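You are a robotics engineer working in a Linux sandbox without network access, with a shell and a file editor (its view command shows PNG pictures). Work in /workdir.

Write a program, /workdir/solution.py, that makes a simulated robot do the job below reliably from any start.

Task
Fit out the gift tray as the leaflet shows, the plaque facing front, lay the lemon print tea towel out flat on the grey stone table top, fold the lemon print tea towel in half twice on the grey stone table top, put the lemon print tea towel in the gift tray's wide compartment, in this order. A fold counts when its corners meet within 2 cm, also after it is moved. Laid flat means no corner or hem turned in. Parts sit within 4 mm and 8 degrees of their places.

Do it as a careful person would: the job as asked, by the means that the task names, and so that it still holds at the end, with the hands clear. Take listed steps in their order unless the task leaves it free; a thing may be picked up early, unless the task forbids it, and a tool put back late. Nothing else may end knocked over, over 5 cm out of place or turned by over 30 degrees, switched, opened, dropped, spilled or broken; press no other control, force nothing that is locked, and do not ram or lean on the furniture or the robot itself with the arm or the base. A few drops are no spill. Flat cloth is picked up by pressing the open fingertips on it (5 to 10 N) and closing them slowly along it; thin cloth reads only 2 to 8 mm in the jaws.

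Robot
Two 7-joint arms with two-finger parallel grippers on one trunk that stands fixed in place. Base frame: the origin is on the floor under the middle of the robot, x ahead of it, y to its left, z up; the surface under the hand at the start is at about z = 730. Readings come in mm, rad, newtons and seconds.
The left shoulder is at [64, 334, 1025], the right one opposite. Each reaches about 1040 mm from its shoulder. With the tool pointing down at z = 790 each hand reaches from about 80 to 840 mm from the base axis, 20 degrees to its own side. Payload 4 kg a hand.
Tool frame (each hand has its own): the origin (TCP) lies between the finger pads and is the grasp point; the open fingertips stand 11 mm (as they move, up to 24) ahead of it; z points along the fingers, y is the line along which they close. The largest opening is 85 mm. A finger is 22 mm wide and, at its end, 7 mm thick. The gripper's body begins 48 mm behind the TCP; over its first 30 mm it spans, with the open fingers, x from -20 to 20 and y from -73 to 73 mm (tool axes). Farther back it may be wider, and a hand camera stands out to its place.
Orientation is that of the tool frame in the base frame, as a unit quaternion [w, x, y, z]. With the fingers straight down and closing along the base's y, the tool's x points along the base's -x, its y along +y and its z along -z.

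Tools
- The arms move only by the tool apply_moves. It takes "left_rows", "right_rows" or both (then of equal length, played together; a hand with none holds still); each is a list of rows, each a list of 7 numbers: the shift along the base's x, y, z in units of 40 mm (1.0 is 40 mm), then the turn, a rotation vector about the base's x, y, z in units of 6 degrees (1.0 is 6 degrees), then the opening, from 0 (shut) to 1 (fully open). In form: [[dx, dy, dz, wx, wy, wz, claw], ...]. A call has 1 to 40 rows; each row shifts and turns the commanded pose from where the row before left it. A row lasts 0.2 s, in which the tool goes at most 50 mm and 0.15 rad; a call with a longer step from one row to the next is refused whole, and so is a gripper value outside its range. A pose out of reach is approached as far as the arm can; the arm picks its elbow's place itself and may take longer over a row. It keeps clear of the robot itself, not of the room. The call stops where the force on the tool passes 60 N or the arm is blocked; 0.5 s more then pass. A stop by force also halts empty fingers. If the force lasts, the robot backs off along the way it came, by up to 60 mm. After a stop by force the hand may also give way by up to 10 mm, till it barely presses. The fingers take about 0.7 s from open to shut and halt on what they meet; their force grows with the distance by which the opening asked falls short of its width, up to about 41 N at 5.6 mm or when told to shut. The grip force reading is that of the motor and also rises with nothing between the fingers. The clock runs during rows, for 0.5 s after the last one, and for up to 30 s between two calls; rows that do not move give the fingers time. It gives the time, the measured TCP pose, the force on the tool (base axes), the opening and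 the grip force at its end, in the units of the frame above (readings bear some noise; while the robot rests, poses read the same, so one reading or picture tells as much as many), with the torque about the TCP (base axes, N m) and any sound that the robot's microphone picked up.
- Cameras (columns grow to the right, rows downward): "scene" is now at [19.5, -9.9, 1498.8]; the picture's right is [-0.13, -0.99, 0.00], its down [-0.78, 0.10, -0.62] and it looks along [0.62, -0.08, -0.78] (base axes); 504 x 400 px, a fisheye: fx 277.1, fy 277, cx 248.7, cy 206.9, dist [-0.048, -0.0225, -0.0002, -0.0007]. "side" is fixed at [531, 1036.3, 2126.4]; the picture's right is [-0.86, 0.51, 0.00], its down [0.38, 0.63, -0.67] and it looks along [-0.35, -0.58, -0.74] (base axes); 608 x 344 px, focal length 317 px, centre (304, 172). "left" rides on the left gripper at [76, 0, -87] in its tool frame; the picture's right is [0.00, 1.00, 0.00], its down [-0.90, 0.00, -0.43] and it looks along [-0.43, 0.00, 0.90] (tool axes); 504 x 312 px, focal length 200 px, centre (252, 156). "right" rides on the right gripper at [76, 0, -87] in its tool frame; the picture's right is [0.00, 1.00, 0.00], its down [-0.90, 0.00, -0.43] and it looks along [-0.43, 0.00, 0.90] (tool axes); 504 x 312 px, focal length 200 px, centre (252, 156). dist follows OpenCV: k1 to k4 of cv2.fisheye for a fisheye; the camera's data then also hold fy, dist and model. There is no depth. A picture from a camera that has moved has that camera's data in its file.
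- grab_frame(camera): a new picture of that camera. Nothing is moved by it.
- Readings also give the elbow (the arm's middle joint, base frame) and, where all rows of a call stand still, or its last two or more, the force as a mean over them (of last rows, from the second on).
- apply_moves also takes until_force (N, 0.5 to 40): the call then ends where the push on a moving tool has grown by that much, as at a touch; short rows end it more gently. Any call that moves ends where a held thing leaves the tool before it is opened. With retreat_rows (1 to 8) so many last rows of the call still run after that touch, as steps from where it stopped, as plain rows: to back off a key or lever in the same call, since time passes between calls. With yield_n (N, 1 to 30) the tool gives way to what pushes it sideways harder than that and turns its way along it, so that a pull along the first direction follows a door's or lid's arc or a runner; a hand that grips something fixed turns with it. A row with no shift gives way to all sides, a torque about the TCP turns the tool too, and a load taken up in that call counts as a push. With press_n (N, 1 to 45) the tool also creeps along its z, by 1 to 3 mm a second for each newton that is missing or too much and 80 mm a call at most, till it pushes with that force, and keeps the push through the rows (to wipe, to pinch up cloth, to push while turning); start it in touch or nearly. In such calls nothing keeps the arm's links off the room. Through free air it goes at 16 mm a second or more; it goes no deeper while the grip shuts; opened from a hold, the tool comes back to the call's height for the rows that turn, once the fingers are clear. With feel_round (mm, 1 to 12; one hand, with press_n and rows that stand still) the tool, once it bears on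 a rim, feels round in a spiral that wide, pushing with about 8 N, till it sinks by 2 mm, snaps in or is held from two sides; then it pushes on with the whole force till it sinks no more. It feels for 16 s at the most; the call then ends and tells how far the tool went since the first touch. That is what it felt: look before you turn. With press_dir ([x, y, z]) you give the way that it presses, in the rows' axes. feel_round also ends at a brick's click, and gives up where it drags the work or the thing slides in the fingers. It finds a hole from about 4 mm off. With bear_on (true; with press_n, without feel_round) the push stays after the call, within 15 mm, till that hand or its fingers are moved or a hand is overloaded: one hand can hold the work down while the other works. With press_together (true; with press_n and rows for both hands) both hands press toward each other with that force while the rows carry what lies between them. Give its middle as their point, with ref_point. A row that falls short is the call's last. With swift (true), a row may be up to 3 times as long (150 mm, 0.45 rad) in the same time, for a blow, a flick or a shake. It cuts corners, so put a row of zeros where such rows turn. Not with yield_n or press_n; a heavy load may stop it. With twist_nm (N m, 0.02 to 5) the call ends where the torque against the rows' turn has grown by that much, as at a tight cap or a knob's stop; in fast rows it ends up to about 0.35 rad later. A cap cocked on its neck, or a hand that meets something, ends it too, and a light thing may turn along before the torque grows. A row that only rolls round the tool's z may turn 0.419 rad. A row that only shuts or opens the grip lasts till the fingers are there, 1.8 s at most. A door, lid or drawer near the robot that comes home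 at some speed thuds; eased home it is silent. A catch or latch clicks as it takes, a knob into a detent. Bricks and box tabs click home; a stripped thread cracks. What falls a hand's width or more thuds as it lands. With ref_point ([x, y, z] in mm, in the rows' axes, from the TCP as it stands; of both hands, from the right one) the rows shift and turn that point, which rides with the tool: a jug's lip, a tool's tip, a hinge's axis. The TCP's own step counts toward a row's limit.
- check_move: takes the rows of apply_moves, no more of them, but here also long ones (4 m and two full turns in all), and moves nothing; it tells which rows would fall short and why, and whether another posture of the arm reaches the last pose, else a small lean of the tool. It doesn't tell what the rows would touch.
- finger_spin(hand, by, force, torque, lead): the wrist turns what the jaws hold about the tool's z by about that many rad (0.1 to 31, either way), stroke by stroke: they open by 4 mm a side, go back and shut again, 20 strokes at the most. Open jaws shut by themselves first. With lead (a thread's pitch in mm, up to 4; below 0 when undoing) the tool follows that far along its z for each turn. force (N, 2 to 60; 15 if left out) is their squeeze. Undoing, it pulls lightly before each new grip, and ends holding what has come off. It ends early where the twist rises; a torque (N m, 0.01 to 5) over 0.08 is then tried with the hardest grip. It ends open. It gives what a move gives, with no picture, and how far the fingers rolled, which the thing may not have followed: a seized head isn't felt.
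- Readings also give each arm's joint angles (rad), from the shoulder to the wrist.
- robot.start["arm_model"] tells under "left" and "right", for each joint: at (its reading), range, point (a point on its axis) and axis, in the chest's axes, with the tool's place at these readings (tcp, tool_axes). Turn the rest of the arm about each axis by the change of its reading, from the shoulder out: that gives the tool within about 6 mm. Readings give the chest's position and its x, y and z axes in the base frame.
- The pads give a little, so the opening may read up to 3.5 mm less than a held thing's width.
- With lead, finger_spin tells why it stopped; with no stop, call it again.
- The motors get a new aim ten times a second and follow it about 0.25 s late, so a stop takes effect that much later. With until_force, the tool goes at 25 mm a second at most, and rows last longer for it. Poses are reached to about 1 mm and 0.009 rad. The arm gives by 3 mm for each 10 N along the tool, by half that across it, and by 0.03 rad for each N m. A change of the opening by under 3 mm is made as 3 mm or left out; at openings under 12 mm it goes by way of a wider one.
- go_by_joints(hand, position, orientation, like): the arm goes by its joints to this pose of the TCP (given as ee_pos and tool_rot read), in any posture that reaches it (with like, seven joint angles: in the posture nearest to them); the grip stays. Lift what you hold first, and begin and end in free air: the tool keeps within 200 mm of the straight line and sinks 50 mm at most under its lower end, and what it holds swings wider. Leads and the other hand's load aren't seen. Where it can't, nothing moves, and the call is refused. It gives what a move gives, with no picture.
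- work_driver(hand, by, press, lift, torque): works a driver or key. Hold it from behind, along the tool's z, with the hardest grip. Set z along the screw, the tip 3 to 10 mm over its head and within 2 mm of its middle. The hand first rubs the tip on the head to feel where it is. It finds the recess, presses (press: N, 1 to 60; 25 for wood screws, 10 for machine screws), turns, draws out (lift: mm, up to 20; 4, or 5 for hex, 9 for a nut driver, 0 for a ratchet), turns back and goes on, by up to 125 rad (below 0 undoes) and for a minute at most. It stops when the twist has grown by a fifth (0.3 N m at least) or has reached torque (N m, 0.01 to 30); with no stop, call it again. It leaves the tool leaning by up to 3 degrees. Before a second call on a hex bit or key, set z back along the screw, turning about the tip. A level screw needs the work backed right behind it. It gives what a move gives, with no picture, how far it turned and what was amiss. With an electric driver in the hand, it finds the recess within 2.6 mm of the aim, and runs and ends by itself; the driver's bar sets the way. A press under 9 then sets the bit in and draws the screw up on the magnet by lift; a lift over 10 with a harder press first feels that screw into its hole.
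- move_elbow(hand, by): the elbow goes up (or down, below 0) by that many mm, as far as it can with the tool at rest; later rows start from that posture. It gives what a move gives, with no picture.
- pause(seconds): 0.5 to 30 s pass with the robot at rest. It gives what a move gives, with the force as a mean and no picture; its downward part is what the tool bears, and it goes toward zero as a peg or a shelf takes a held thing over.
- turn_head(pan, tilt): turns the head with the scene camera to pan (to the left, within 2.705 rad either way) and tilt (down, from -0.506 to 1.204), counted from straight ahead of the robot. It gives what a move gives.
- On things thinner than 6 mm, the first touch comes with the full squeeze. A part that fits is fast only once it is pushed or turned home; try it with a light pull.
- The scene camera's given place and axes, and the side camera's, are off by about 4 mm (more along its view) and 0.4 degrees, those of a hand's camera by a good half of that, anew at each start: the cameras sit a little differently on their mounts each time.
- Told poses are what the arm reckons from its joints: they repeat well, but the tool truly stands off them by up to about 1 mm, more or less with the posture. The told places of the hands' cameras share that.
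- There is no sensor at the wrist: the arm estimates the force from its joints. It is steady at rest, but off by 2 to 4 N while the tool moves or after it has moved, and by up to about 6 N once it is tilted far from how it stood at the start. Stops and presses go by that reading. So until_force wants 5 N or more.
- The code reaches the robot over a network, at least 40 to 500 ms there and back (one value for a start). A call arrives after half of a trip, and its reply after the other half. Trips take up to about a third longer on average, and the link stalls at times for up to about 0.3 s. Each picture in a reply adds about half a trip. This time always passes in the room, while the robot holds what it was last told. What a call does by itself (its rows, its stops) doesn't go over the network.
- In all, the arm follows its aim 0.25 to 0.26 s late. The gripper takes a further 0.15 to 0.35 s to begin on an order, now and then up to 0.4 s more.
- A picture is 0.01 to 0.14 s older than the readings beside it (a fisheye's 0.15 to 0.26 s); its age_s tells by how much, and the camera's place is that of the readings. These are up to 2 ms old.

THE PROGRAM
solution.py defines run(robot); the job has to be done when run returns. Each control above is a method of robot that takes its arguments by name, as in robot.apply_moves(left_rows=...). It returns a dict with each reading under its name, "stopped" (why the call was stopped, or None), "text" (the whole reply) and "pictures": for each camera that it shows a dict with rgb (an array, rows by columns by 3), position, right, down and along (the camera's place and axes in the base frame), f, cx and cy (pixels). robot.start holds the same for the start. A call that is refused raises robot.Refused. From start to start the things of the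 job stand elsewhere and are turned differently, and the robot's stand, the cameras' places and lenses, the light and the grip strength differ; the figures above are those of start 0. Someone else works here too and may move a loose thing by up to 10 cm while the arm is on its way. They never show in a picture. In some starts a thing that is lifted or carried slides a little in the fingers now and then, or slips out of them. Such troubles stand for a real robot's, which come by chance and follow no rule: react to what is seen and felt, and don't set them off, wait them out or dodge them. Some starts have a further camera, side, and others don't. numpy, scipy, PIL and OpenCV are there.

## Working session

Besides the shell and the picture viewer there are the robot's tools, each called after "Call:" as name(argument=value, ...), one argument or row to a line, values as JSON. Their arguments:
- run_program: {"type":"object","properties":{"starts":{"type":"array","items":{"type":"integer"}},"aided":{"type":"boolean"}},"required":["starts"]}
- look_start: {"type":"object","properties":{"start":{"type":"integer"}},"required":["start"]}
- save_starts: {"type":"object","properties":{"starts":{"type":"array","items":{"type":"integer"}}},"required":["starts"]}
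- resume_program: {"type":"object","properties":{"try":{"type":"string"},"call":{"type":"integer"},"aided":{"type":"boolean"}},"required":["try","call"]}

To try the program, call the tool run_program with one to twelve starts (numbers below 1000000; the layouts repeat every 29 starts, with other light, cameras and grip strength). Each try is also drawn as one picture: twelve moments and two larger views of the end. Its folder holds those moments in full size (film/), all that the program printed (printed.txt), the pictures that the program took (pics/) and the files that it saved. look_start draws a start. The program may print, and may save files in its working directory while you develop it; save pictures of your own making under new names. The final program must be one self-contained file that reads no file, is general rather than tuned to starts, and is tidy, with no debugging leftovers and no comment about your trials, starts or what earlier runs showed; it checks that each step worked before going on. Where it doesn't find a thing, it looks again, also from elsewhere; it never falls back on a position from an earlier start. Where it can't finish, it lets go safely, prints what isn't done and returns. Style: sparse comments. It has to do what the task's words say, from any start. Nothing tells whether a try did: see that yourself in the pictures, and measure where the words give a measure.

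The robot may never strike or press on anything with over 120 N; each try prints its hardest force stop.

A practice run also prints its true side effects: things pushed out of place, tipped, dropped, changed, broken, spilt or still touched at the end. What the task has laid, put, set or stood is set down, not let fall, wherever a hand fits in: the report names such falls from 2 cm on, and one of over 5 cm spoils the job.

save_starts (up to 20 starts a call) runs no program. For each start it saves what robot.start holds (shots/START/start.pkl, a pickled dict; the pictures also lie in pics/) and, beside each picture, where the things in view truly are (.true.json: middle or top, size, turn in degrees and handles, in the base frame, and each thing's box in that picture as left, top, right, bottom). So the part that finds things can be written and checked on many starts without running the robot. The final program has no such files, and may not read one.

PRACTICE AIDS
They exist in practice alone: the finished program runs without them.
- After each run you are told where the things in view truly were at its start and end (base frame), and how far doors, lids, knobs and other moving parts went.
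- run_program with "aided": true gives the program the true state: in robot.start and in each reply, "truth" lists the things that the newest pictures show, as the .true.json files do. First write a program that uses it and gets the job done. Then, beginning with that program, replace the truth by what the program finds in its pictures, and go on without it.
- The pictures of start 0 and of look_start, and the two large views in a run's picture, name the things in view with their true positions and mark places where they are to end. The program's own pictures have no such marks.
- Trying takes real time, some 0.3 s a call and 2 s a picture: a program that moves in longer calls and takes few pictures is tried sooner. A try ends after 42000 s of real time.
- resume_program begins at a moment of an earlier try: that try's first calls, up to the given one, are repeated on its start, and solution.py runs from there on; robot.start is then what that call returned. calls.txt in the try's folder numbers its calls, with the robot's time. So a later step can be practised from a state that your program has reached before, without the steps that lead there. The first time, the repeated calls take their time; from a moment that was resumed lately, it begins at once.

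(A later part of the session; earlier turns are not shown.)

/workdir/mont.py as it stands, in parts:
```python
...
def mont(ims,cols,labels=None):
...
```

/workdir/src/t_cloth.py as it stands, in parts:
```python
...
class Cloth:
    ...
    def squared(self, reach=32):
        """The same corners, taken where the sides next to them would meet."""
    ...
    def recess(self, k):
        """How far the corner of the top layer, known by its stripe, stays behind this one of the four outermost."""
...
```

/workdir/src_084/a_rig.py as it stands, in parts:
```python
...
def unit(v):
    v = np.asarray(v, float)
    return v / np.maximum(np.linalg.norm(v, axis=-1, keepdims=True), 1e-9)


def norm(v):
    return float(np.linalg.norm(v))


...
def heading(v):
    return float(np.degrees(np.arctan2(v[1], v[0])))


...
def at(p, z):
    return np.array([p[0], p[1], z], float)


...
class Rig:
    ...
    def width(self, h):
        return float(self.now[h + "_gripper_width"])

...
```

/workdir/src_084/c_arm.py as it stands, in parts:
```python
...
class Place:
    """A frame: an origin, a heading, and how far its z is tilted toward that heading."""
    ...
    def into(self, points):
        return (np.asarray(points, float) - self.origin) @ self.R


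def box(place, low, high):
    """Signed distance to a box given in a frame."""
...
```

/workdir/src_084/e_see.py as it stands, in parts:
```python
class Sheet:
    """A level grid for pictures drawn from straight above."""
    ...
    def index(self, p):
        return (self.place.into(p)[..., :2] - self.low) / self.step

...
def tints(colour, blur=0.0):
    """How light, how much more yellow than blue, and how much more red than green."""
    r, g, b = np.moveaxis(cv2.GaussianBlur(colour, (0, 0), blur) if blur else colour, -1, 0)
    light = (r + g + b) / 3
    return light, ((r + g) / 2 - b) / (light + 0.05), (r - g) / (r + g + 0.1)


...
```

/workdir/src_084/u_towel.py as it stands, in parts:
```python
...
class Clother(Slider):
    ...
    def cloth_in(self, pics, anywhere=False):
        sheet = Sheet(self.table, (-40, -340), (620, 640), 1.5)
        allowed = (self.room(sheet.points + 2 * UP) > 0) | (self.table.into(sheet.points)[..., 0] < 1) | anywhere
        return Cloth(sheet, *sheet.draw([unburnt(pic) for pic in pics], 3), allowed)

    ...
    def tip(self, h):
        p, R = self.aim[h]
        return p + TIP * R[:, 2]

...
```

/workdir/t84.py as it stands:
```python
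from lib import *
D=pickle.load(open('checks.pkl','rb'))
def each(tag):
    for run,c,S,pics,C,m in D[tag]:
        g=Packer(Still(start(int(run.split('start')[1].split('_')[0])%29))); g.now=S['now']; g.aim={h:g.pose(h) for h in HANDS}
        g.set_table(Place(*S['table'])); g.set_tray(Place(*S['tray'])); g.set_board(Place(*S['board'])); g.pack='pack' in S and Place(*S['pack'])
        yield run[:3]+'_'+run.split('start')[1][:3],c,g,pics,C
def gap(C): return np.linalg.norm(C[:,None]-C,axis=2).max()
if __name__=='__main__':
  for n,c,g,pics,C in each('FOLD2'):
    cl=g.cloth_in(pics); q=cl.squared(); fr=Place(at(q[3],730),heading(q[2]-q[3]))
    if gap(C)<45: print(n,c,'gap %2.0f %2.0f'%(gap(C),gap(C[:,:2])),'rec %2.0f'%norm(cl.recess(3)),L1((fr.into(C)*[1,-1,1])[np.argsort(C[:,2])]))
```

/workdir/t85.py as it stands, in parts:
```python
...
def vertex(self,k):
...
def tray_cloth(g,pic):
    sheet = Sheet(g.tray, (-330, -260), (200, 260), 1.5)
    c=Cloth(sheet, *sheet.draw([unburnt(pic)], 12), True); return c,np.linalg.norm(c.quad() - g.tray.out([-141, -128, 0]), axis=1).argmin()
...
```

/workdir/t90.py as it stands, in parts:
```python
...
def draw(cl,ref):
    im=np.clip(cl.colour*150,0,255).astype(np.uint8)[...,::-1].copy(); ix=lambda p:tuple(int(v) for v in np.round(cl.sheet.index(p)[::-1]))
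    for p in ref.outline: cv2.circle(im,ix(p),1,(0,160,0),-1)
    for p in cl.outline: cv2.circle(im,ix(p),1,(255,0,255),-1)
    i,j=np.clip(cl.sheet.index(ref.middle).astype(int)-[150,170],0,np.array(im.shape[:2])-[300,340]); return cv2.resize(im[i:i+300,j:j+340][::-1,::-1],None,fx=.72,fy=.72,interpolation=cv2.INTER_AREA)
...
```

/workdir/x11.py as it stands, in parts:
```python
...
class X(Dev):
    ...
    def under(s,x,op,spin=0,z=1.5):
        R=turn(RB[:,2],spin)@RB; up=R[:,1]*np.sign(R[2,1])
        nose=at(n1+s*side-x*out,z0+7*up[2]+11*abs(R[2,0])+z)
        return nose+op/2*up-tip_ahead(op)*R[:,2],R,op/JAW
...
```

View /workdir/v/a.png

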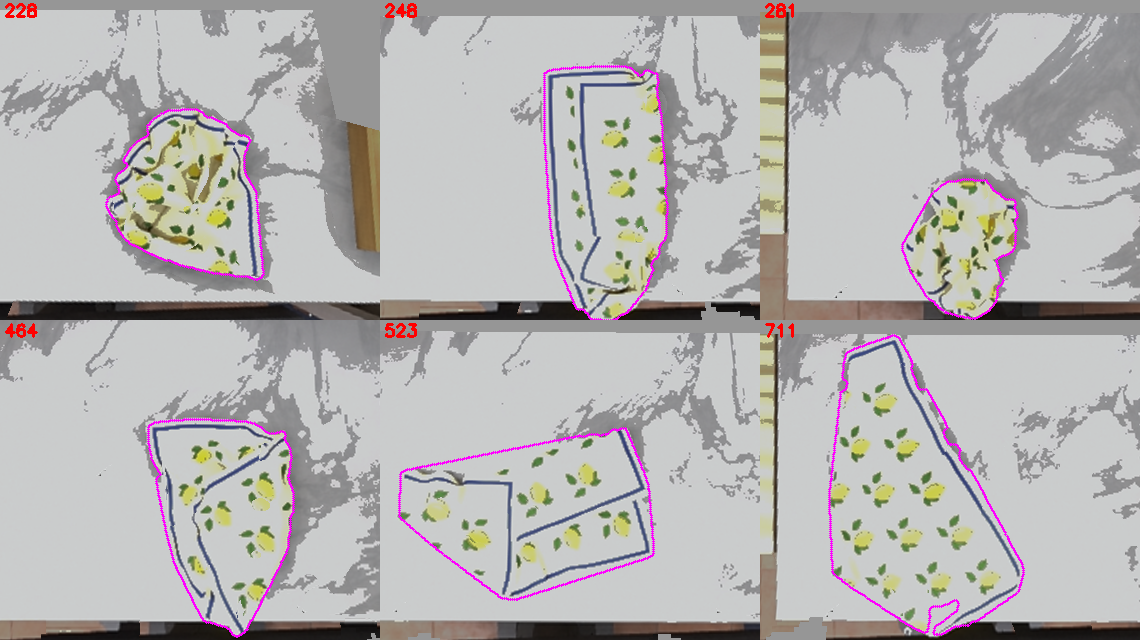

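```bash
cd /workdir; grep -n STRIPE src/*.py | cut -c1-80; cat > t91.py <<'E'
from t85 import *
R=[]
for n,c,g,pics,C in each('FOLD1'):
    if n[:3]<'074': continue
    cl=g.cloth_in(pics); q=cl.squared()
    for k in (0,3):
        i=np.argsort(np.linalg.norm(C-q[k],axis=1))[:2]
        R.append((norm(C[i[0]]-C[i[1]]),min(99,norm(cl.recess(k))),min(99,norm(vertex(cl,k)[0]))))
print(' '.join('%.0f:%.0f/%.0f'%r for r in sorted(R)))
E
python3 t91.py; python3 t85.py
```

```text
src/t_cloth.py:4:STITCH, STRIPE, INSET, FLAP = 3.0, 14.0, 17.0, 53.0
src/t_cloth.py:200:            offsets.append(max(depths[share > 0.45], default=
3:3/5 3:4/6 4:1/4 4:1/2 4:5/7 4:0/3 4:1/3 4:2/5 4:3/5 5:4/2 5:4/4 6:1/3 6:1/3 6:2/3 6:3/2 6:0/2 6:3/3 6:6/8 6:1/3 7:3/5 7:4/5 7:1/3 7:1/3 7:1/3 7:11/8 8:1/5 8:3/7 8:8/6 8:2/3 8:3/1 8:2/3 8:4/5 8:6/6 8:4/5 9:1/5 9:3/5 9:0/2 9:5/8 10:5/5 10:10/9 10:2/4 10:3/2 10:11/11 11:10/11 11:1/3 11:7/8 11:7/5 11:1/5 11:2/3 11:6/5 12:1/4 12:3/4 12:6/4 12:3/2 12:6/8 12:10/10 12:10/10 13:0/4 13:0/2 13:1/2 14:1/2 14:3/5 14:8/9 15:9/9 17:3/5 18:11/10 18:4/4 20:21/21 22:9/11 26:4/6 27:99/99 27:15/15 28:6/6 28:4/6 30:3/5 32:3/4 33:2/4 34:1/99 37:10/5 42:99/37 43:40/37 55:99/47
084_219 369 g 6 r 9 v 9 [6,7] [5,5,6]                084_219 346 g 7 r11 v10 [7,7] [6,6,6]               
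074_188 372 g 9 r 9 v 8 [5,6] [5,6,7]                074_188 395 g 9 r 9 v 7 [4,6] [4,6,7]               
070_150 528 g10 r11 v 7 [1,7] [-4,7,8]               084_218 667 g10 r 5 v 6 [1,6] [3,10,8]              
084_218 642 g10 r 8 v 5 [3,4] [2,8,8]                082_201 509 g10 r 7 v 9 [8,4] [9,3,11]              
074_190 348 g11 r14 v12 [9,7] [6,0,9]                068_66 17 g11 r 2 v 4 [0,4] [-3,3,10]               
069_66 3 g11 r 1 v 4 [1,4] [-2,3,10]                 074_190 371 g11 r11 v 9 [7,6] [3,0,8]               
069_66 10 g11 r 2 v 4 [0,4] [-4,6,10]                082_196 419 g11 r14 v12 [10,7] [13,6,7]             
070_147 757 g12 r13 v10 [9,5] [13,5,5]               074_185 312 g12 r11 v11 [2,11] [0,7,6]              
084_217 406 g12 r16 v15 [14,5] [15,4,6]              074_185 338 g12 r14 v14 [4,13] [3,11,6]             
084_224 488 g12 r13 v11 [7,8] [13,2,10]              070_147 727 g12 r11 v10 [8,5] [13,7,5]              
070_147 732 g12 r10 v10 [8,6] [12,7,5]               084_224 458 g13 r12 v11 [5,10] [12,2,10]            
084_227 900 g13 r11 v10 [6,8] [11,8,9]               084_217 381 g13 r15 v13 [12,6] [14,6,7]             
074_192 433 g13 r18 v15 [12,9] [14,9,7]              084_227 876 g13 r13 v11 [7,8] [11,8,9]              
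074_191 366 g13 r16 v15 [2,15] [3,12,6]              074_191 390 g13 r13 v15 [0,15] [-1,11,6]            
082_196 394 g13 r13 v11 [10,6] [14,6,10]             084_222 524 g15 r20 v17 [0,16] [-2,14,7]            
070_151 675 g15 r17 v15 [6,14] [9,2,13]              084_221 610 g15 r16 v12 [6,11] [7,9,12]             
070_152 334 g16 r16 v15 [3,14] [2,10,7]              070_152 339 g16 r16 v14 [4,14] [2,10,7]             
070_152 364 g16 r15 v14 [4,13] [1,12,7]              084_221 601 g16 r17 v13 [5,12] [9,9,13]             
074_192 605 g17 r16 v14 [10,10] [12,11,16]           074_192 616 g18 r15 v12 [9,8] [13,9,16]             
074_187 371 g19 r15 v12 [6,10] [7,12,16]             074_187 362 g19 r15 v13 [7,11] [8,11,17]            
084_227 561 g20 r30 v23 [7,22] [7,19,11]             070_145 730 g22 r22 v18 [-1,18] [-1,18,13]          
070_145 735 g22 r22 v19 [-1,18] [-1,19,13]           070_145 761 g23 r21 v18 [1,18] [-1,19,14]           
080_181 199 g24 r24 v16 [6,15] [10,19,16]            084_225 421 g25 r14 v17 [15,8] [17,6,18]            
074_182 640 g25 r31 v27 [13,24] [13,3,23]            084_225 446 g25 r18 v20 [17,9] [18,8,18]            
084_228 659 g27 r17 v17 [-2,17] [3,3,3]              070_153 393 g28 r24 v24 [24,4] [25,3,6]             
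074_183 435 g28 r18 v15 [14,6] [22,2,25]             070_153 381 g29 r24 v23 [23,2] [25,-1,6]            
070_153 384 g29 r26 v25 [24,4] [26,0,6]              074_186 575 g29 r13 v12 [12,2] [20,-3,13]           
074_183 677 g29 r11 v 9 [2,9] [6,10,25]              074_186 598 g29 r12 v11 [11,2] [16,-3,13]           
074_183 650 g29 r11 v11 [1,11] [10,12,25]            074_181 447 g30 r17 v13 [3,12] [6,13,12]            
080_181 444 g31 r19 v15 [3,15] [6,14,8]              084_222 774 g32 r31 v24 [-1,24] [-1,24,9]           
084_226 415 g32 r31 v31 [2,31] [4,21,7]              074_186 343 g32 r19 v16 [5,16] [10,14,17]           
070_147 333 g36 r28 v24 [14,19] [20,20,7]            071_152 77 g36 r32 v33 [-4,33] [6,6,15]             
070_155 377 g37 r42 v35 [2,34] [-1,32,7]             071_152 52 g38 r34 v34 [-3,34] [8,7,15]             
082_204 417 g44 r49 v41 [3,41] [-4,45,6]             084_221 634 g45 r31 v32 [32,3] [40,3,13]            
082_193 376 g52 r13 v16 [-2,16] [36,-10,4]           070_151 853 g84 r 7 v61 [9,60] [17,20,40]           
070_151 841 g85 r48 v61 [8,60] [17,15,36]            070_151 844 g85 r44 v62 [8,61] [17,15,36]           
070_151 873 g87 r65 v 4 [4,2] [-2,63,30]             070_151 893 g88 r64 v 7 [6,-4] [-3,64,29]           
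070_152 386 g125 r 4 v 5 [4,4] [18,112,14]           070_152 406 g129 r 4 v 5 [5,0] [12,114,12]          
074_188 421 g11 r12 v12 [8,10] [7,10,13]             084_217 435 g11 r 8 v 8 [5,7] [4,6,13]              
074_186 623 g12 r 7 v 7 [6,4] [9,-1,17]              084_224 517 g12 r13 v13 [1,13] [-1,11,16]           
074_185 363 g13 r14 v14 [4,13] [4,11,12]             082_196 447 g13 r10 v11 [4,10] [5,10,14]            
084_218 696 g13 r11 v11 [8,8] [5,9,12]               074_190 397 g14 r13 v13 [9,10] [5,1,13]             
084_219 399 g14 r18 v16 [14,9] [14,8,12]             074_192 642 g15 r13 v11 [4,10] [6,11,18]            
070_153 419 g15 r13 v13 [9,10] [9,9,12]              070_147 784 g24 r12 v11 [10,3] [15,3,11]            
074_187 396 g27 r28 v23 [10,21] [13,18,20]           074_187 399 g27 r28 v21 [12,18] [12,17,20]          
074_183 702 g30 r 9 v 9 [1,9] [9,13,29]              084_225 474 g34 r16 v18 [16,8] [7,3,34]             
071_152 109 g35 r32 v30 [-1,30] [14,0,11]            071_152 112 g35 r31 v29 [-1,29] [14,-1,11]          
084_221 637 g45 r99 v140 [99,99] [5,-701,13]         074_191 416 g48 r15 v13 [9,10] [12,9,12]            
070_145 788 g54 r22 v25 [1,25] [5,10,16]             084_227 928 g81 r13 v14 [10,11] [17,14,26]          
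068_66 36 g204 r13 v 7 [-3,-6] [6,-4,17]             074_187 409 g413 r99 v140 [99,99] [286,296,12]      
071_152 122 g416 r99 v40 [24,31] [48,412,6]         
```

```bash
cd /workdir; cat > t92.py <<'E'
from t85 import *
ims=[];labs=[]
for n,c,g,pics,C in each('TRAY'):
    if gap(C)>100 or (n,c) in (('074_187',399),('071_152',112),('084_221',637)): continue
    cl,k=tray_cloth(g,pics[-1]); q=np.roll(cl.squared(),-k,0)
    im=np.clip(cl.colour*150,0,255).astype(np.uint8)[...,::-1].copy(); ix=lambda p:tuple(int(v) for v in np.round(cl.sheet.index(p)[::-1]))
    for p in C: cv2.circle(im,ix(p),2,(0,0,255),-1)
    for p in q: cv2.circle(im,ix(p),2,(255,0,255),-1)
    ims.append(cv2.resize(im[115:265,75:270],None,fx=1.15,fy=1.15)); labs.append('%s g%.0f'%(n[4:],gap(C)))
    print(n,c,'g%.0f'%gap(C),np.linalg.norm(np.roll(q,-1,0)-q,axis=1).round().astype(int),np.sort(cl.box()[1]).round(),'%.0f'%(cl.area/100),'%.0f'%(cl.stripe.sum()*2.25))
cv2.imwrite('v/b.png',mont(ims,7,labs))
E
python3 t92.py
```

```text
070_145 788 g54 [164 213 137 218] [171. 233.] 338 2797
070_147 784 g24 [157 228 141 222] [157. 239.] 340 2228
070_153 419 g15 [165 227 143 228] [165. 234.] 347 2603
071_152 109 g35 [169 227 136 225] [168. 229.] 352 3164
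074_183 702 g30 [163 224 133 190] [161. 227.] 318 1784
074_185 363 g13 [164 227 132 216] [162. 230.] 340 2635
074_186 623 g12 [163 219 145 211] [162. 225.] 336 2410
074_187 396 g27 [155 230 150 203] [156. 235.] 335 3125
074_188 421 g11 [162 225 144 212] [161. 232.] 340 2266
074_190 397 g14 [165 222 148 205] [163. 228.] 343 2308
074_191 416 g48 [186 230 120 206] [179. 232.] 343 2450
074_192 642 g15 [155 228 136 214] [158. 229.] 329 2239
082_196 447 g13 [165 226 137 205] [159. 230.] 333 2612
084_217 435 g11 [164 223 140 200] [162. 227.] 325 2205
084_218 696 g13 [161 224 147 201] [162. 223.] 334 2257
084_219 399 g14 [165 229 142 200] [162. 232.] 334 2419
084_224 517 g12 [163 223 135 209] [162. 226.] 331 2394
084_225 474 g34 [172 228 145 213] [178. 232.] 350 2527
084_227 928 g81 [180 222 125 235] [174. 238.] 343 2736
```

View /workdir/v/b.png

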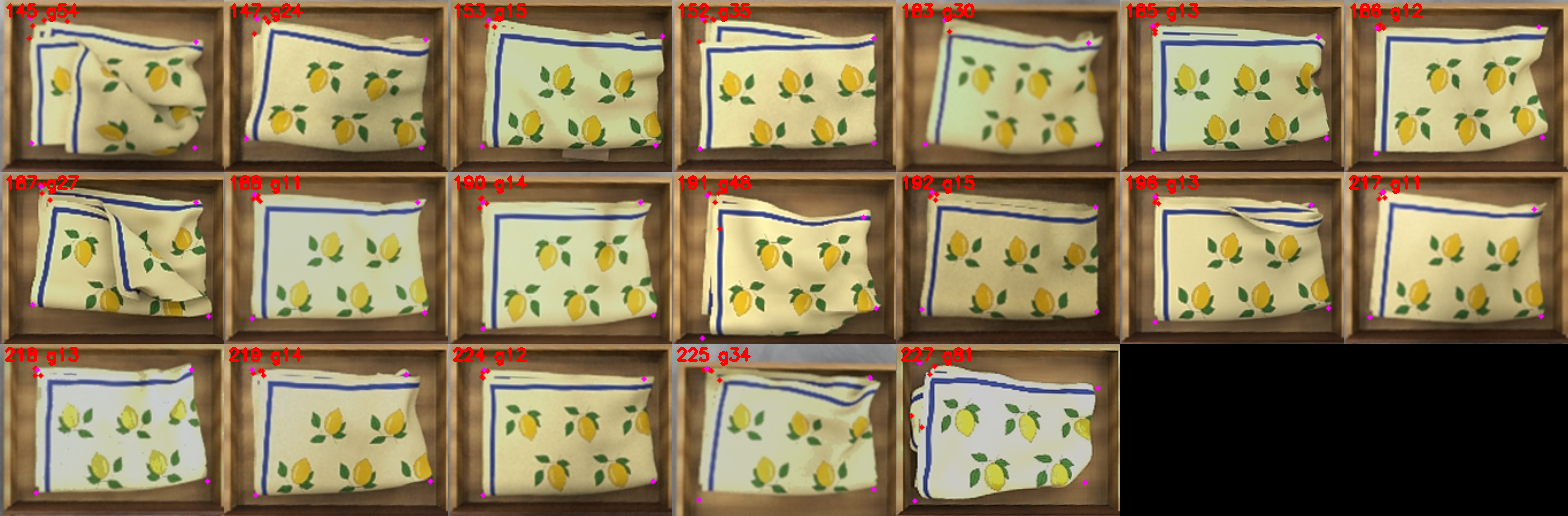

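```bash
cd /workdir; cat > t93.py <<'E'
from t85 import *
ims=[];labs=[]
for n,c,g,pics,C in each('has_all'):
    h='left'; tip=g.tip(h); out=-unit(at(g.aim[h][1][:,2],0)); under=Place(at(tip,730),heading(out))
    sh=Sheet(under,(-30,-70),(50,70),1.5); col,seen=sh.draw(pics[-1:],2); m=seen&(abs(tints(col,1)[1])>.15); x,y,_=np.moveaxis(under.into(sh.points),-1,0)
    r=[]
    for (x0,x1,y0,y1) in ((0,18,-14,14),(10,26,14,45),(10,26,-45,-14),(16,34,14,45),(16,34,-45,-14)):
        k=(x>=x0)&(x<=x1)&(y>=y0)&(y<=y1); r.append('%3d/%3d'%((m&k).sum(),(seen&k).sum()))
    print(n,c,'g%3.0f'%gap(C),g.width('left'),g.width('right'),*r)
    im=np.clip(col*150*seen[...,None],0,255).astype(np.uint8)[...,::-1].copy(); ims.append(cv2.resize(im,None,fx=2.3,fy=2.3)); labs.append('%s g%.0f'%(n[4:],gap(C)))
cv2.imwrite('v/b.png',mont(ims,7,labs))
E
python3 t93.py; cat src/a_rig.py | sed -n 1,162p
```

```text
081_181 70 g307 8.1 2.5   0/  0  26/ 30   0/  0  42/ 42   0/  0
082_196 435 g 15 4.4 4.8   6/225   0/ 16  65/231   0/ 39   0/252
084_217 422 g 11 4.3 3.6   5/225   0/ 20  25/231   0/ 42   0/252
084_218 683 g 13 4.4 6.8  16/222   0/ 17   5/231   0/ 39   0/252
084_219 386 g 17 4.2 5.3   0/222   0/ 18   0/231   0/ 40   0/252
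084_221 626 g 79 3.5 2.0 225/225  17/ 21 220/231  32/ 44 222/252
084_224 504 g 15 4.4 4.4   0/238   0/ 23   0/231   0/ 48   0/252
084_225 462 g 17 3.8 4.5  11/214   0/ 28   9/231   0/ 52   0/252
084_227 916 g 73 4.4 2.3  36/222   0/ 12 139/231   0/ 32  72/252
from contextlib import suppress
from itertools import product

import numpy as np
import cv2
from scipy import ndimage
from scipy.optimize import least_squares, minimize
from scipy.spatial.transform import Rotation

HANDS = ("left", "right")
SIDE = {"left": 1, "right": -1}
JAW = 85.0
CAMERA_AT = np.array([76.0, 0.0, -87.0])
UP = np.array([0.0, 0.0, 1.0])
DOWN = [0, 0, -1]
UPRIGHT = np.zeros(3)


class Trouble(Exception):
    pass


class Slipped(Trouble):
    pass


class Lost(Trouble):
    pass


def other(h):
    return HANDS[h == "left"]


def unit(v):
    v = np.asarray(v, float)
    return v / np.maximum(np.linalg.norm(v, axis=-1, keepdims=True), 1e-9)


def norm(v):
    return float(np.linalg.norm(v))


def wrap(a):
    return (a + 180.0) % 360.0 - 180.0


def heading(v):
    return float(np.degrees(np.arctan2(v[1], v[0])))


def direction(yaw):
    return np.array([np.cos(np.radians(yaw)), np.sin(np.radians(yaw)), 0.0])


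def at(p, z):
    return np.array([p[0], p[1], z], float)


def turn(axis, degrees):
    return Rotation.from_rotvec(unit(axis) * np.radians(degrees)).as_matrix()


def rotvec(R):
    return Rotation.from_matrix(R).as_rotvec()


def tool(yaw, pitch=0.0, roll=0.0):
    """Fingers down, camera side toward yaw; pitch swings the fingertips toward the camera side."""
    down = np.diag([1.0, -1.0, -1.0])
    return turn(UP, yaw) @ turn([0, 1, 0], -pitch) @ turn([1, 0, 0], roll) @ down


class Rig:
    """The robot, with its newest readings and the poses that were last commanded."""

    def __init__(self, robot):
        self.robot = robot
        self.now = dict(robot.start)
        self.aim = {h: self.pose(h) for h in HANDS}
        self.claw = {h: float(np.clip(self.width(h) / JAW, 0, 1)) for h in HANDS}

    def call(self, name, **args):
        reply = getattr(self.robot, name)(**args)
        self.now.update(reply)
        self.reply = reply
        return reply

    def pos(self, h):
        return np.array(self.now[h + "_ee_pos"], float)

    def rot(self, h):
        w, x, y, z = self.now[h + "_tool_rot"]
        return Rotation.from_quat([x, y, z, w]).as_matrix()

    def pose(self, h):
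        return self.pos(h), self.rot(h)

    def width(self, h):
        return float(self.now[h + "_gripper_width"])

    def force(self, h):
        return np.array(self.now[h + "_contact_force"], float)

    def joints(self, h):
        return np.array(self.now[h + "_joint angles"], float)

    def play(self, tracks, **options):
        """Plays equally long lists of (position, rotation, claw), one entry a row."""
        n = len(next(iter(tracks.values())))
        for i in range(0, n, 40):
            rows = {}
            for h, track in tracks.items():
                p0, R0 = self.aim[h]
                rows[h + "_rows"] = []
                for p, R, claw in track[i:i + 40]:
                    row = [*((p - p0) / 40), *(np.degrees(rotvec(R @ R0.T)) / 6), np.clip(claw, 0, 1)]
                    rows[h + "_rows"].append([round(float(v), 5) for v in row])
                    p0, R0 = p, R
                self.aim[h], self.claw[h] = (p0, R0), claw
            reply = self.call("apply_moves", **rows, **options)
            stopped, short = reply["stopped"], "out of reach" in reply["text"]
            if short and not all(self.there(h, *self.aim[h], 10, 5) for h in tracks):
                stopped = stopped or "out of reach"
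            if stopped or short or "press_n" in options:
                for h in tracks:
                    self.aim[h] = self.pose(h)
            if stopped and "left the tool" in stopped:
                raise Slipped("a thing slips out of the fingers")
            if stopped:
                return stopped
        return None

    def move(self, goals, step=45.0, swing=8.0, **options):
        """Moves one or both hands through equally many waypoints (position, rotation[, claw])."""
        tracks = {h: [] for h in goals}
        last = {h: (*self.aim[h], self.claw[h]) for h in goals}
        for k in range(len(next(iter(goals.values())))):
            legs, n = {}, 1
            for h, way in goals.items():
                p0, R0, c0 = last[h]
                p = p0 if way[k][0] is None else np.asarray(way[k][0], float)
                R = R0 if way[k][1] is None else way[k][1]
                c = way[k][2] if len(way[k]) > 2 else c0
                w = rotvec(R @ R0.T)
                n = max(n, int(np.ceil(norm(p - p0) / step)), int(np.ceil(np.degrees(norm(w)) / swing)))
                legs[h], last[h] = (p0, R0, p, w, c), (p, R, c)
            for h, (p0, R0, p, w, c) in legs.items():
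                for t in np.arange(1, n + 1) / n:
                    tracks[h].append((p0 + t * (p - p0), Rotation.from_rotvec(t * w).as_matrix() @ R0, c))
        return self.play(tracks, **options)

    def go(self, h, p=None, R=None, claw=None, **options):
        return self.move({h: [(p, R, self.claw[h] if claw is None else claw)]}, **options)

    def grip(self, hands, opening, rows=1, **options):
        hands = [hands] if isinstance(hands, str) else hands
        return self.play({h: [(*self.aim[h], c) for c in np.linspace(self.claw[h], opening / JAW, rows + 1)[1:]]
                          for h in hands}, **options)

    def frame(self, camera):
        return self.call("grab_frame", camera=camera)["pictures"][camera]
```

View /workdir/v/b.png

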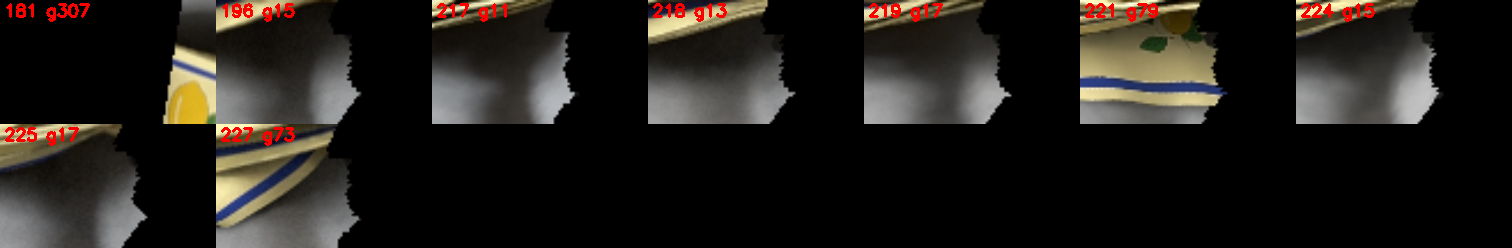

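```bash
cd /workdir; cat > t93.py <<'E'
from t85 import *
for n,c,g,pics,C in each('has_all'):
    h='left'; tip=g.tip(h); out=-unit(at(g.aim[h][1][:,2],0)); under=Place(at(tip,730),heading(out))
    sh=Sheet(under,(2,-52),(22,14),1.5); col,seen=sh.draw(pics[-1:],2); l,y,_=tints(col,1)
    if seen.any(): print(n,c,'g%3.0f'%gap(C),*['%.2f'%((abs(y)>a)&(l>b))[seen].mean() for a,b in ((.15,0),(.15,.3),(.15,.45),(.22,0),(.3,0))],np.percentile(l[seen],[10,50,90]).round(2),np.percentile(y[seen],[10,50,90]).round(2))
E
python3 t93.py; grep -n "def tints" -A8 src/e_see.py; grep -n "class Sheet" -A62 src/e_see.py; cat t88.py; python3 t88.py 82
```

```text
082_196 435 g 15 0.35 0.00 0.00 0.12 0.00 [0.13 0.24 0.6 ] [0.   0.11 0.23]
084_217 422 g 11 0.22 0.00 0.00 0.00 0.00 [0.16 0.26 0.68] [-0.02  0.1   0.18]
084_218 683 g 13 0.23 0.00 0.00 0.06 0.00 [0.15 0.28 0.52] [0.02 0.09 0.19]
084_219 386 g 17 0.11 0.00 0.00 0.00 0.00 [0.2  0.33 0.61] [0.02 0.06 0.15]
084_221 626 g 79 0.99 0.99 0.99 0.98 0.96 [0.74 0.89 1.  ] [0.35 0.37 0.37]
084_224 504 g 15 0.00 0.00 0.00 0.00 0.00 [0.22 0.37 0.79] [0.01 0.06 0.09]
084_225 462 g 17 0.21 0.00 0.00 0.03 0.00 [0.15 0.25 0.51] [0.01 0.09 0.18]
084_227 916 g 73 0.52 0.42 0.32 0.43 0.36 [0.23 0.43 0.81] [-0.41  0.11  0.37]
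74:def tints(colour, blur=0.0):
75-    """How light, how much more yellow than blue, and how much more red than green."""
76-    r, g, b = np.moveaxis(cv2.GaussianBlur(colour, (0, 0), blur) if blur else colour, -1, 0)
77-    light = (r + g + b) / 3
78-    return light, ((r + g) / 2 - b) / (light + 0.05), (r - g) / (r + g + 0.1)
79-
80-
81-def disc(radius):
82-    r = max(int(round(radius)), 1)
3:class Sheet:
4-    """A level grid for pictures drawn from straight above."""
5-
6-    def __init__(self, place, low, high, step):
7-        self.place, self.low, self.step = place, np.array(low, float), step
8-        a, b = np.meshgrid(*(np.arange(low[i], high[i], step) for i in (0, 1)), indexing="ij")
9-        self.points = place.out(np.stack([a, b, 0 * a], -1))
10-
11-    def index(self, p):
12-        return (self.place.into(p)[..., :2] - self.low) / self.step
13-
14-    def point(self, index):
15-        flat = np.asarray(index, float) * self.step + self.low
16-        return self.place.out(np.concatenate([flat, 0 * flat[..., :1]], -1))
17-
18-    def sample(self, image, p):
19-        index = self.index(p)
20-        values = ndimage.map_coordinates(np.asarray(image, np.float32), index.reshape(-1, 2).T, order=1)
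21-        return values.reshape(index.shape[:-1])
22-
23-    def glare(self, colour):
24-        return cv2.GaussianBlur(colour[..., 2], (0, 0), 16 / self.step)
25-
26-    def draw(self, pics, height=0.0):
27-        """Colours at this height, each from the picture that shows the spot best, and where there are any."""
28-        points = self.points + height * UP
29-        colour, best = np.ones(points.shape, np.float32), np.zeros(points.shape[:2])
30-        for pic in pics:
31-            uv = project(pic, points).astype(np.float32)
32-            line = pic["position"] - points
33-            far = np.linalg.norm(line, axis=-1)
34-            worth = cv2.remap(pic["free"], uv[..., 0], uv[..., 1], cv2.INTER_NEAREST) * (line[..., 2] / far) ** 2 / far
35-            seen = cv2.remap(pic["colour"], uv[..., 0], uv[..., 1], cv2.INTER_CUBIC, borderMode=cv2.BORDER_REPLICATE)
36-            if len(pics) > 1:
37-                worth /= 1 + 60 * np.maximum(self.glare(seen) - 1.08, 0)
38-            colour[worth > best] = seen[worth > best]
39-            best = np.maximum(best, worth)
40-        return np.maximum(colour, 0.01), best > 0
41-
42-
43-def pixels(pic):
44-    rows, columns = pic["rgb"].shape[:2]
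45-    return np.stack(np.meshgrid(np.arange(columns), np.arange(rows)), -1)
46-
47-
48-def free_of(pic, points, radii):
49-    """The pixels that none of these spheres cover."""
50-    small = rays(pic, pixels(pic)[1::3, 1::3])
51-    small /= np.linalg.norm(small, axis=-1, keepdims=True)
52-    line = points - pic["position"]
53-    far = np.linalg.norm(line, axis=-1)
54-    outside = far > radii + 12
55-    reach = np.cos(np.arcsin(radii[outside] / far[outside]))
56-    free = ~(small @ (line / far[:, None])[outside].T > reach).any(-1)
57-    free = cv2.erode(free.astype(np.uint8), np.ones((3, 3)))
58-    return cv2.resize(free, pic["rgb"].shape[1::-1], interpolation=cv2.INTER_NEAREST)
59-
60-
61-def grey_of(rgb):
62-    """The commonest nearly grey colour among these pixels."""
63-    rgb = rgb[(rgb.min(-1) > 40) & (rgb.max(-1) < 250)].astype(float)
64-    cast = np.log(rgb[:, [0, 2]] / rgb[:, [1]])
65-    middle = np.zeros(2)
from t87 import *
ims=[];labs=[]
for f in sorted(glob.glob('runs/08[0-9]_start*/out.txt')):
    run=f.split('/')[1]; T=open(f).read()
    if 'unroll' not in T or int(run[:3])<int(sys.argv[1]): continue
    L=pickle.load(open(f'runs/{run}/log.pkl','rb'))
    for m in re.finditer(r'FOLD1 .*c=(\d+)\n.*traced.*\nS\d+l a=[\d.]+ n=\d.* c=(\d+).*\n *unroll c=(\d+)',T):
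        c0,c,u=map(int,m.groups()); V=[towel_view(run,k) for k in range(c0-4,c0+1) if L[k-1][0]=='grab_frame']; a,b,cc,d=V[-1][0].cloth_in([v[1] for v in V]).squared(); width=norm(a-d)
        g,pic,C=towel_view(run,c); cloth=g.cloth_in([pic]); g.aim={h:g.pose(h) for h in HANDS}; _,b,cc,d=cloth.squared()
        sides = [unit(cloth.rim(d + (width - clear) * unit(b - cc), unit(cc - d)) - d) for clear in (65, 90)]
        flap, tip = Flap([b, d + width * max(sides, key=lambda side: side @ (d - cc))], [cc, d]), g.tip("right")
        bite=(cloth.rim(tip + 30 * flap.out - 50 * flap.along, -flap.out) - tip) @ flap.out
        o=np.argsort(np.linalg.norm(C-tip,axis=1)); F=lambda v:np.stack([v@flap.along,v@flap.out],-1); R=g.rot('right')
        k=max(i+1 for i in range(u) if L[i][0]=='grab_frame' and L[i][1]['camera']=='right'); g2,p2,C2=towel_view(run,k); cl=g2.cloth_in([p2]); low=cl.outermost(d,flap.along-flap.out,50)
        C3=tc(L[u-1]); t3=(lambda p,R:p+TIP*R[:,2])(*rpose(next(L[i][2] for i in range(u-1,0,-1) if 'right_ee_pos' in L[i][2]),'right')); C4=tc(L[u+7]) if tc(L[u+7]) is not None else tc(L[u+6])
        print(run[:3],run[-3:],'ear %.0f'%((flap.hem[1]-tip)@flap.along),L1(F(C[o[:2]]-tip)[:,0]),'bite %.0f'%bite,L1(-(C[o[:2]]-tip)@R[:,2]),'d',L1(F(C[o[2:]]-d)),'low',L1(F(low-d)),L1(F(C2[o[2:]]-low)),'then',L1(F(C3[o[2:]]-C2[o[2:]]).mean(0)),'tip-low',L1(F(t3-low)),'top-tip',L1(F(C4[o[:2]]-t3)),'err',L1(F(C4[o[:2]].mean(0)-C4[o[2:]].mean(0))))
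        im=ortho(p2,d,70,.6,733); px=lambda p:(int((d[1]-p[1]+70)/.6),int((d[0]-p[0]+70)/.6))
        for p in cl.outline: cv2.circle(im,px(p),1,(0,0,255),-1)
        cv2.circle(im,px(low),5,(0,160,0),2)
        for p in C2[o[2:]]: cv2.circle(im,px(p),3,(255,0,255),-1)
        ims.append(im); labs.append(run[-3:])
cv2.imwrite('v/b.png',mont(ims,6,labs))
082 193 ear 38 [19,36] bite 38 [33,19] d [[-3,1],[-2,-4]] low [-9,-14] [[1,5],[1,-1]] then [-2,-24] tip-low [8,36] top-tip [[19,-26],[42,-16]] err [29,25]
082 196 ear 22 [18,16] bite 41 [29,32] d [[-9,7],[-4,-2]] low [-13,3] [[-2,4],[0,-3]] then [1,-7] tip-low [-20,34] top-tip [[21,-40],[12,-40]] err [-5,1]
082 201 ear 19 [8,18] bite 38 [34,31] d [[-5,9],[-6,4]] low [-12,3] [[0,6],[0,1]] then [1,-3] tip-low [-19,38] top-tip [[30,-34],[35,-34]] err [3,0]
082 204 ear 19 [19,21] bite 12 [-1,-4] d [[2,8],[3,0]] low [1,4] [[1,4],[2,-3]] then [-11,-16] tip-low [-19,34] top-tip [[16,-7],[22,4]] err [4,34]
084 217 ear 16 [12,1] bite 50 [41,44] d [[-7,-3],[-4,-6]] low [-11,-1] [[-2,-2],[1,-5]] then [-1,-13] tip-low [-21,34] top-tip [[22,-58],[13,-53]] err [-6,-2]
084 218 ear 29 [24,25] bite 29 [25,29] d [[-6,7],[-1,3]] low [-9,2] [[-2,3],[4,-2]] then [-1,-7] tip-low [-28,32] top-tip [[23,-36],[26,-41]] err [-1,3]
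084 219 ear 25 [20,24] bite 35 [31,29] d [[-2,5],[-7,2]] low [-9,1] [[0,-1],[-6,-3]] then [1,1] tip-low [-31,34] top-tip [[35,-21],[37,-17]] err [-1,-1]
084 221 ear 23 [16,20] bite 32 [27,25] d [[-2,8],[0,4]] low [-5,8] [[-2,-1],[-2,-5]] then [0,-8] tip-low [-29,35] top-tip [[25,-34],[28,-39]] err [-5,6]
084 222 ear 27 [26,26] bite 34 [24,24] d [[2,1],[2,0]] low [2,-1] [[-2,-1],[-4,-3]] then [-5,-11] tip-low [-32,38] top-tip [[26,-42],[26,-40]] err [2,12]
084 222 ear 31 [26,35] bite 33 [21,22] d [[-14,6],[2,0]] low [-2,-2] [[-12,2],[1,-1]] then [-3,-8] tip-low [-32,41] top-tip [[40,-33],[41,-28]] err [10,24]
084 224 ear 33 [21,36] bite 33 [31,21] d [[-2,2],[0,0]] low [-5,4] [[-1,-2],[1,-3]] then [2,-2] tip-low [-30,36] top-tip [[21,-47],[32,-42]] err [-4,0]
084 225 ear 30 [22,24] bite 31 [20,19] d [[-5,10],[0,1]] low [-6,5] [[-1,4],[2,-4]] then [6,-4] tip-low [-31,34] top-tip [[22,-35],[31,-41]] err [-13,2]
084 226 ear 28 [28,29] bite 32 [22,21] d [[-6,1],[0,-2]] low [0,0] [[-10,-4],[-5,-7]] then [-1,-3] tip-low [-31,37] top-tip [[30,-27],[35,-14]] err [12,21]
084 227 ear 31 [25,24] bite 31 [19,25] d [[-2,10],[-2,3]] low [-1,0] [[-1,6],[-2,-1]] then [0,-5] tip-low [-31,38] top-tip [[28,-39],[27,-32]] err [-4,13]
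084 227 ear 28 [23,18] bite 39 [28,34] d [[-14,0],[-10,-2]] low [-10,-1] [[-5,-2],[-2,-3]] then [0,-1] tip-low [-32,37] top-tip [[26,-34],[22,-44]] err [-9,1]
084 228 ear 23 [25,22] bite 31 [22,31] d [[0,10],[-8,5]] low [0,0] [[-12,11],[-21,7]] then [-4,-6] tip-low [-27,36] top-tip [[28,-27],[23,-43]] err [20,-2]
```

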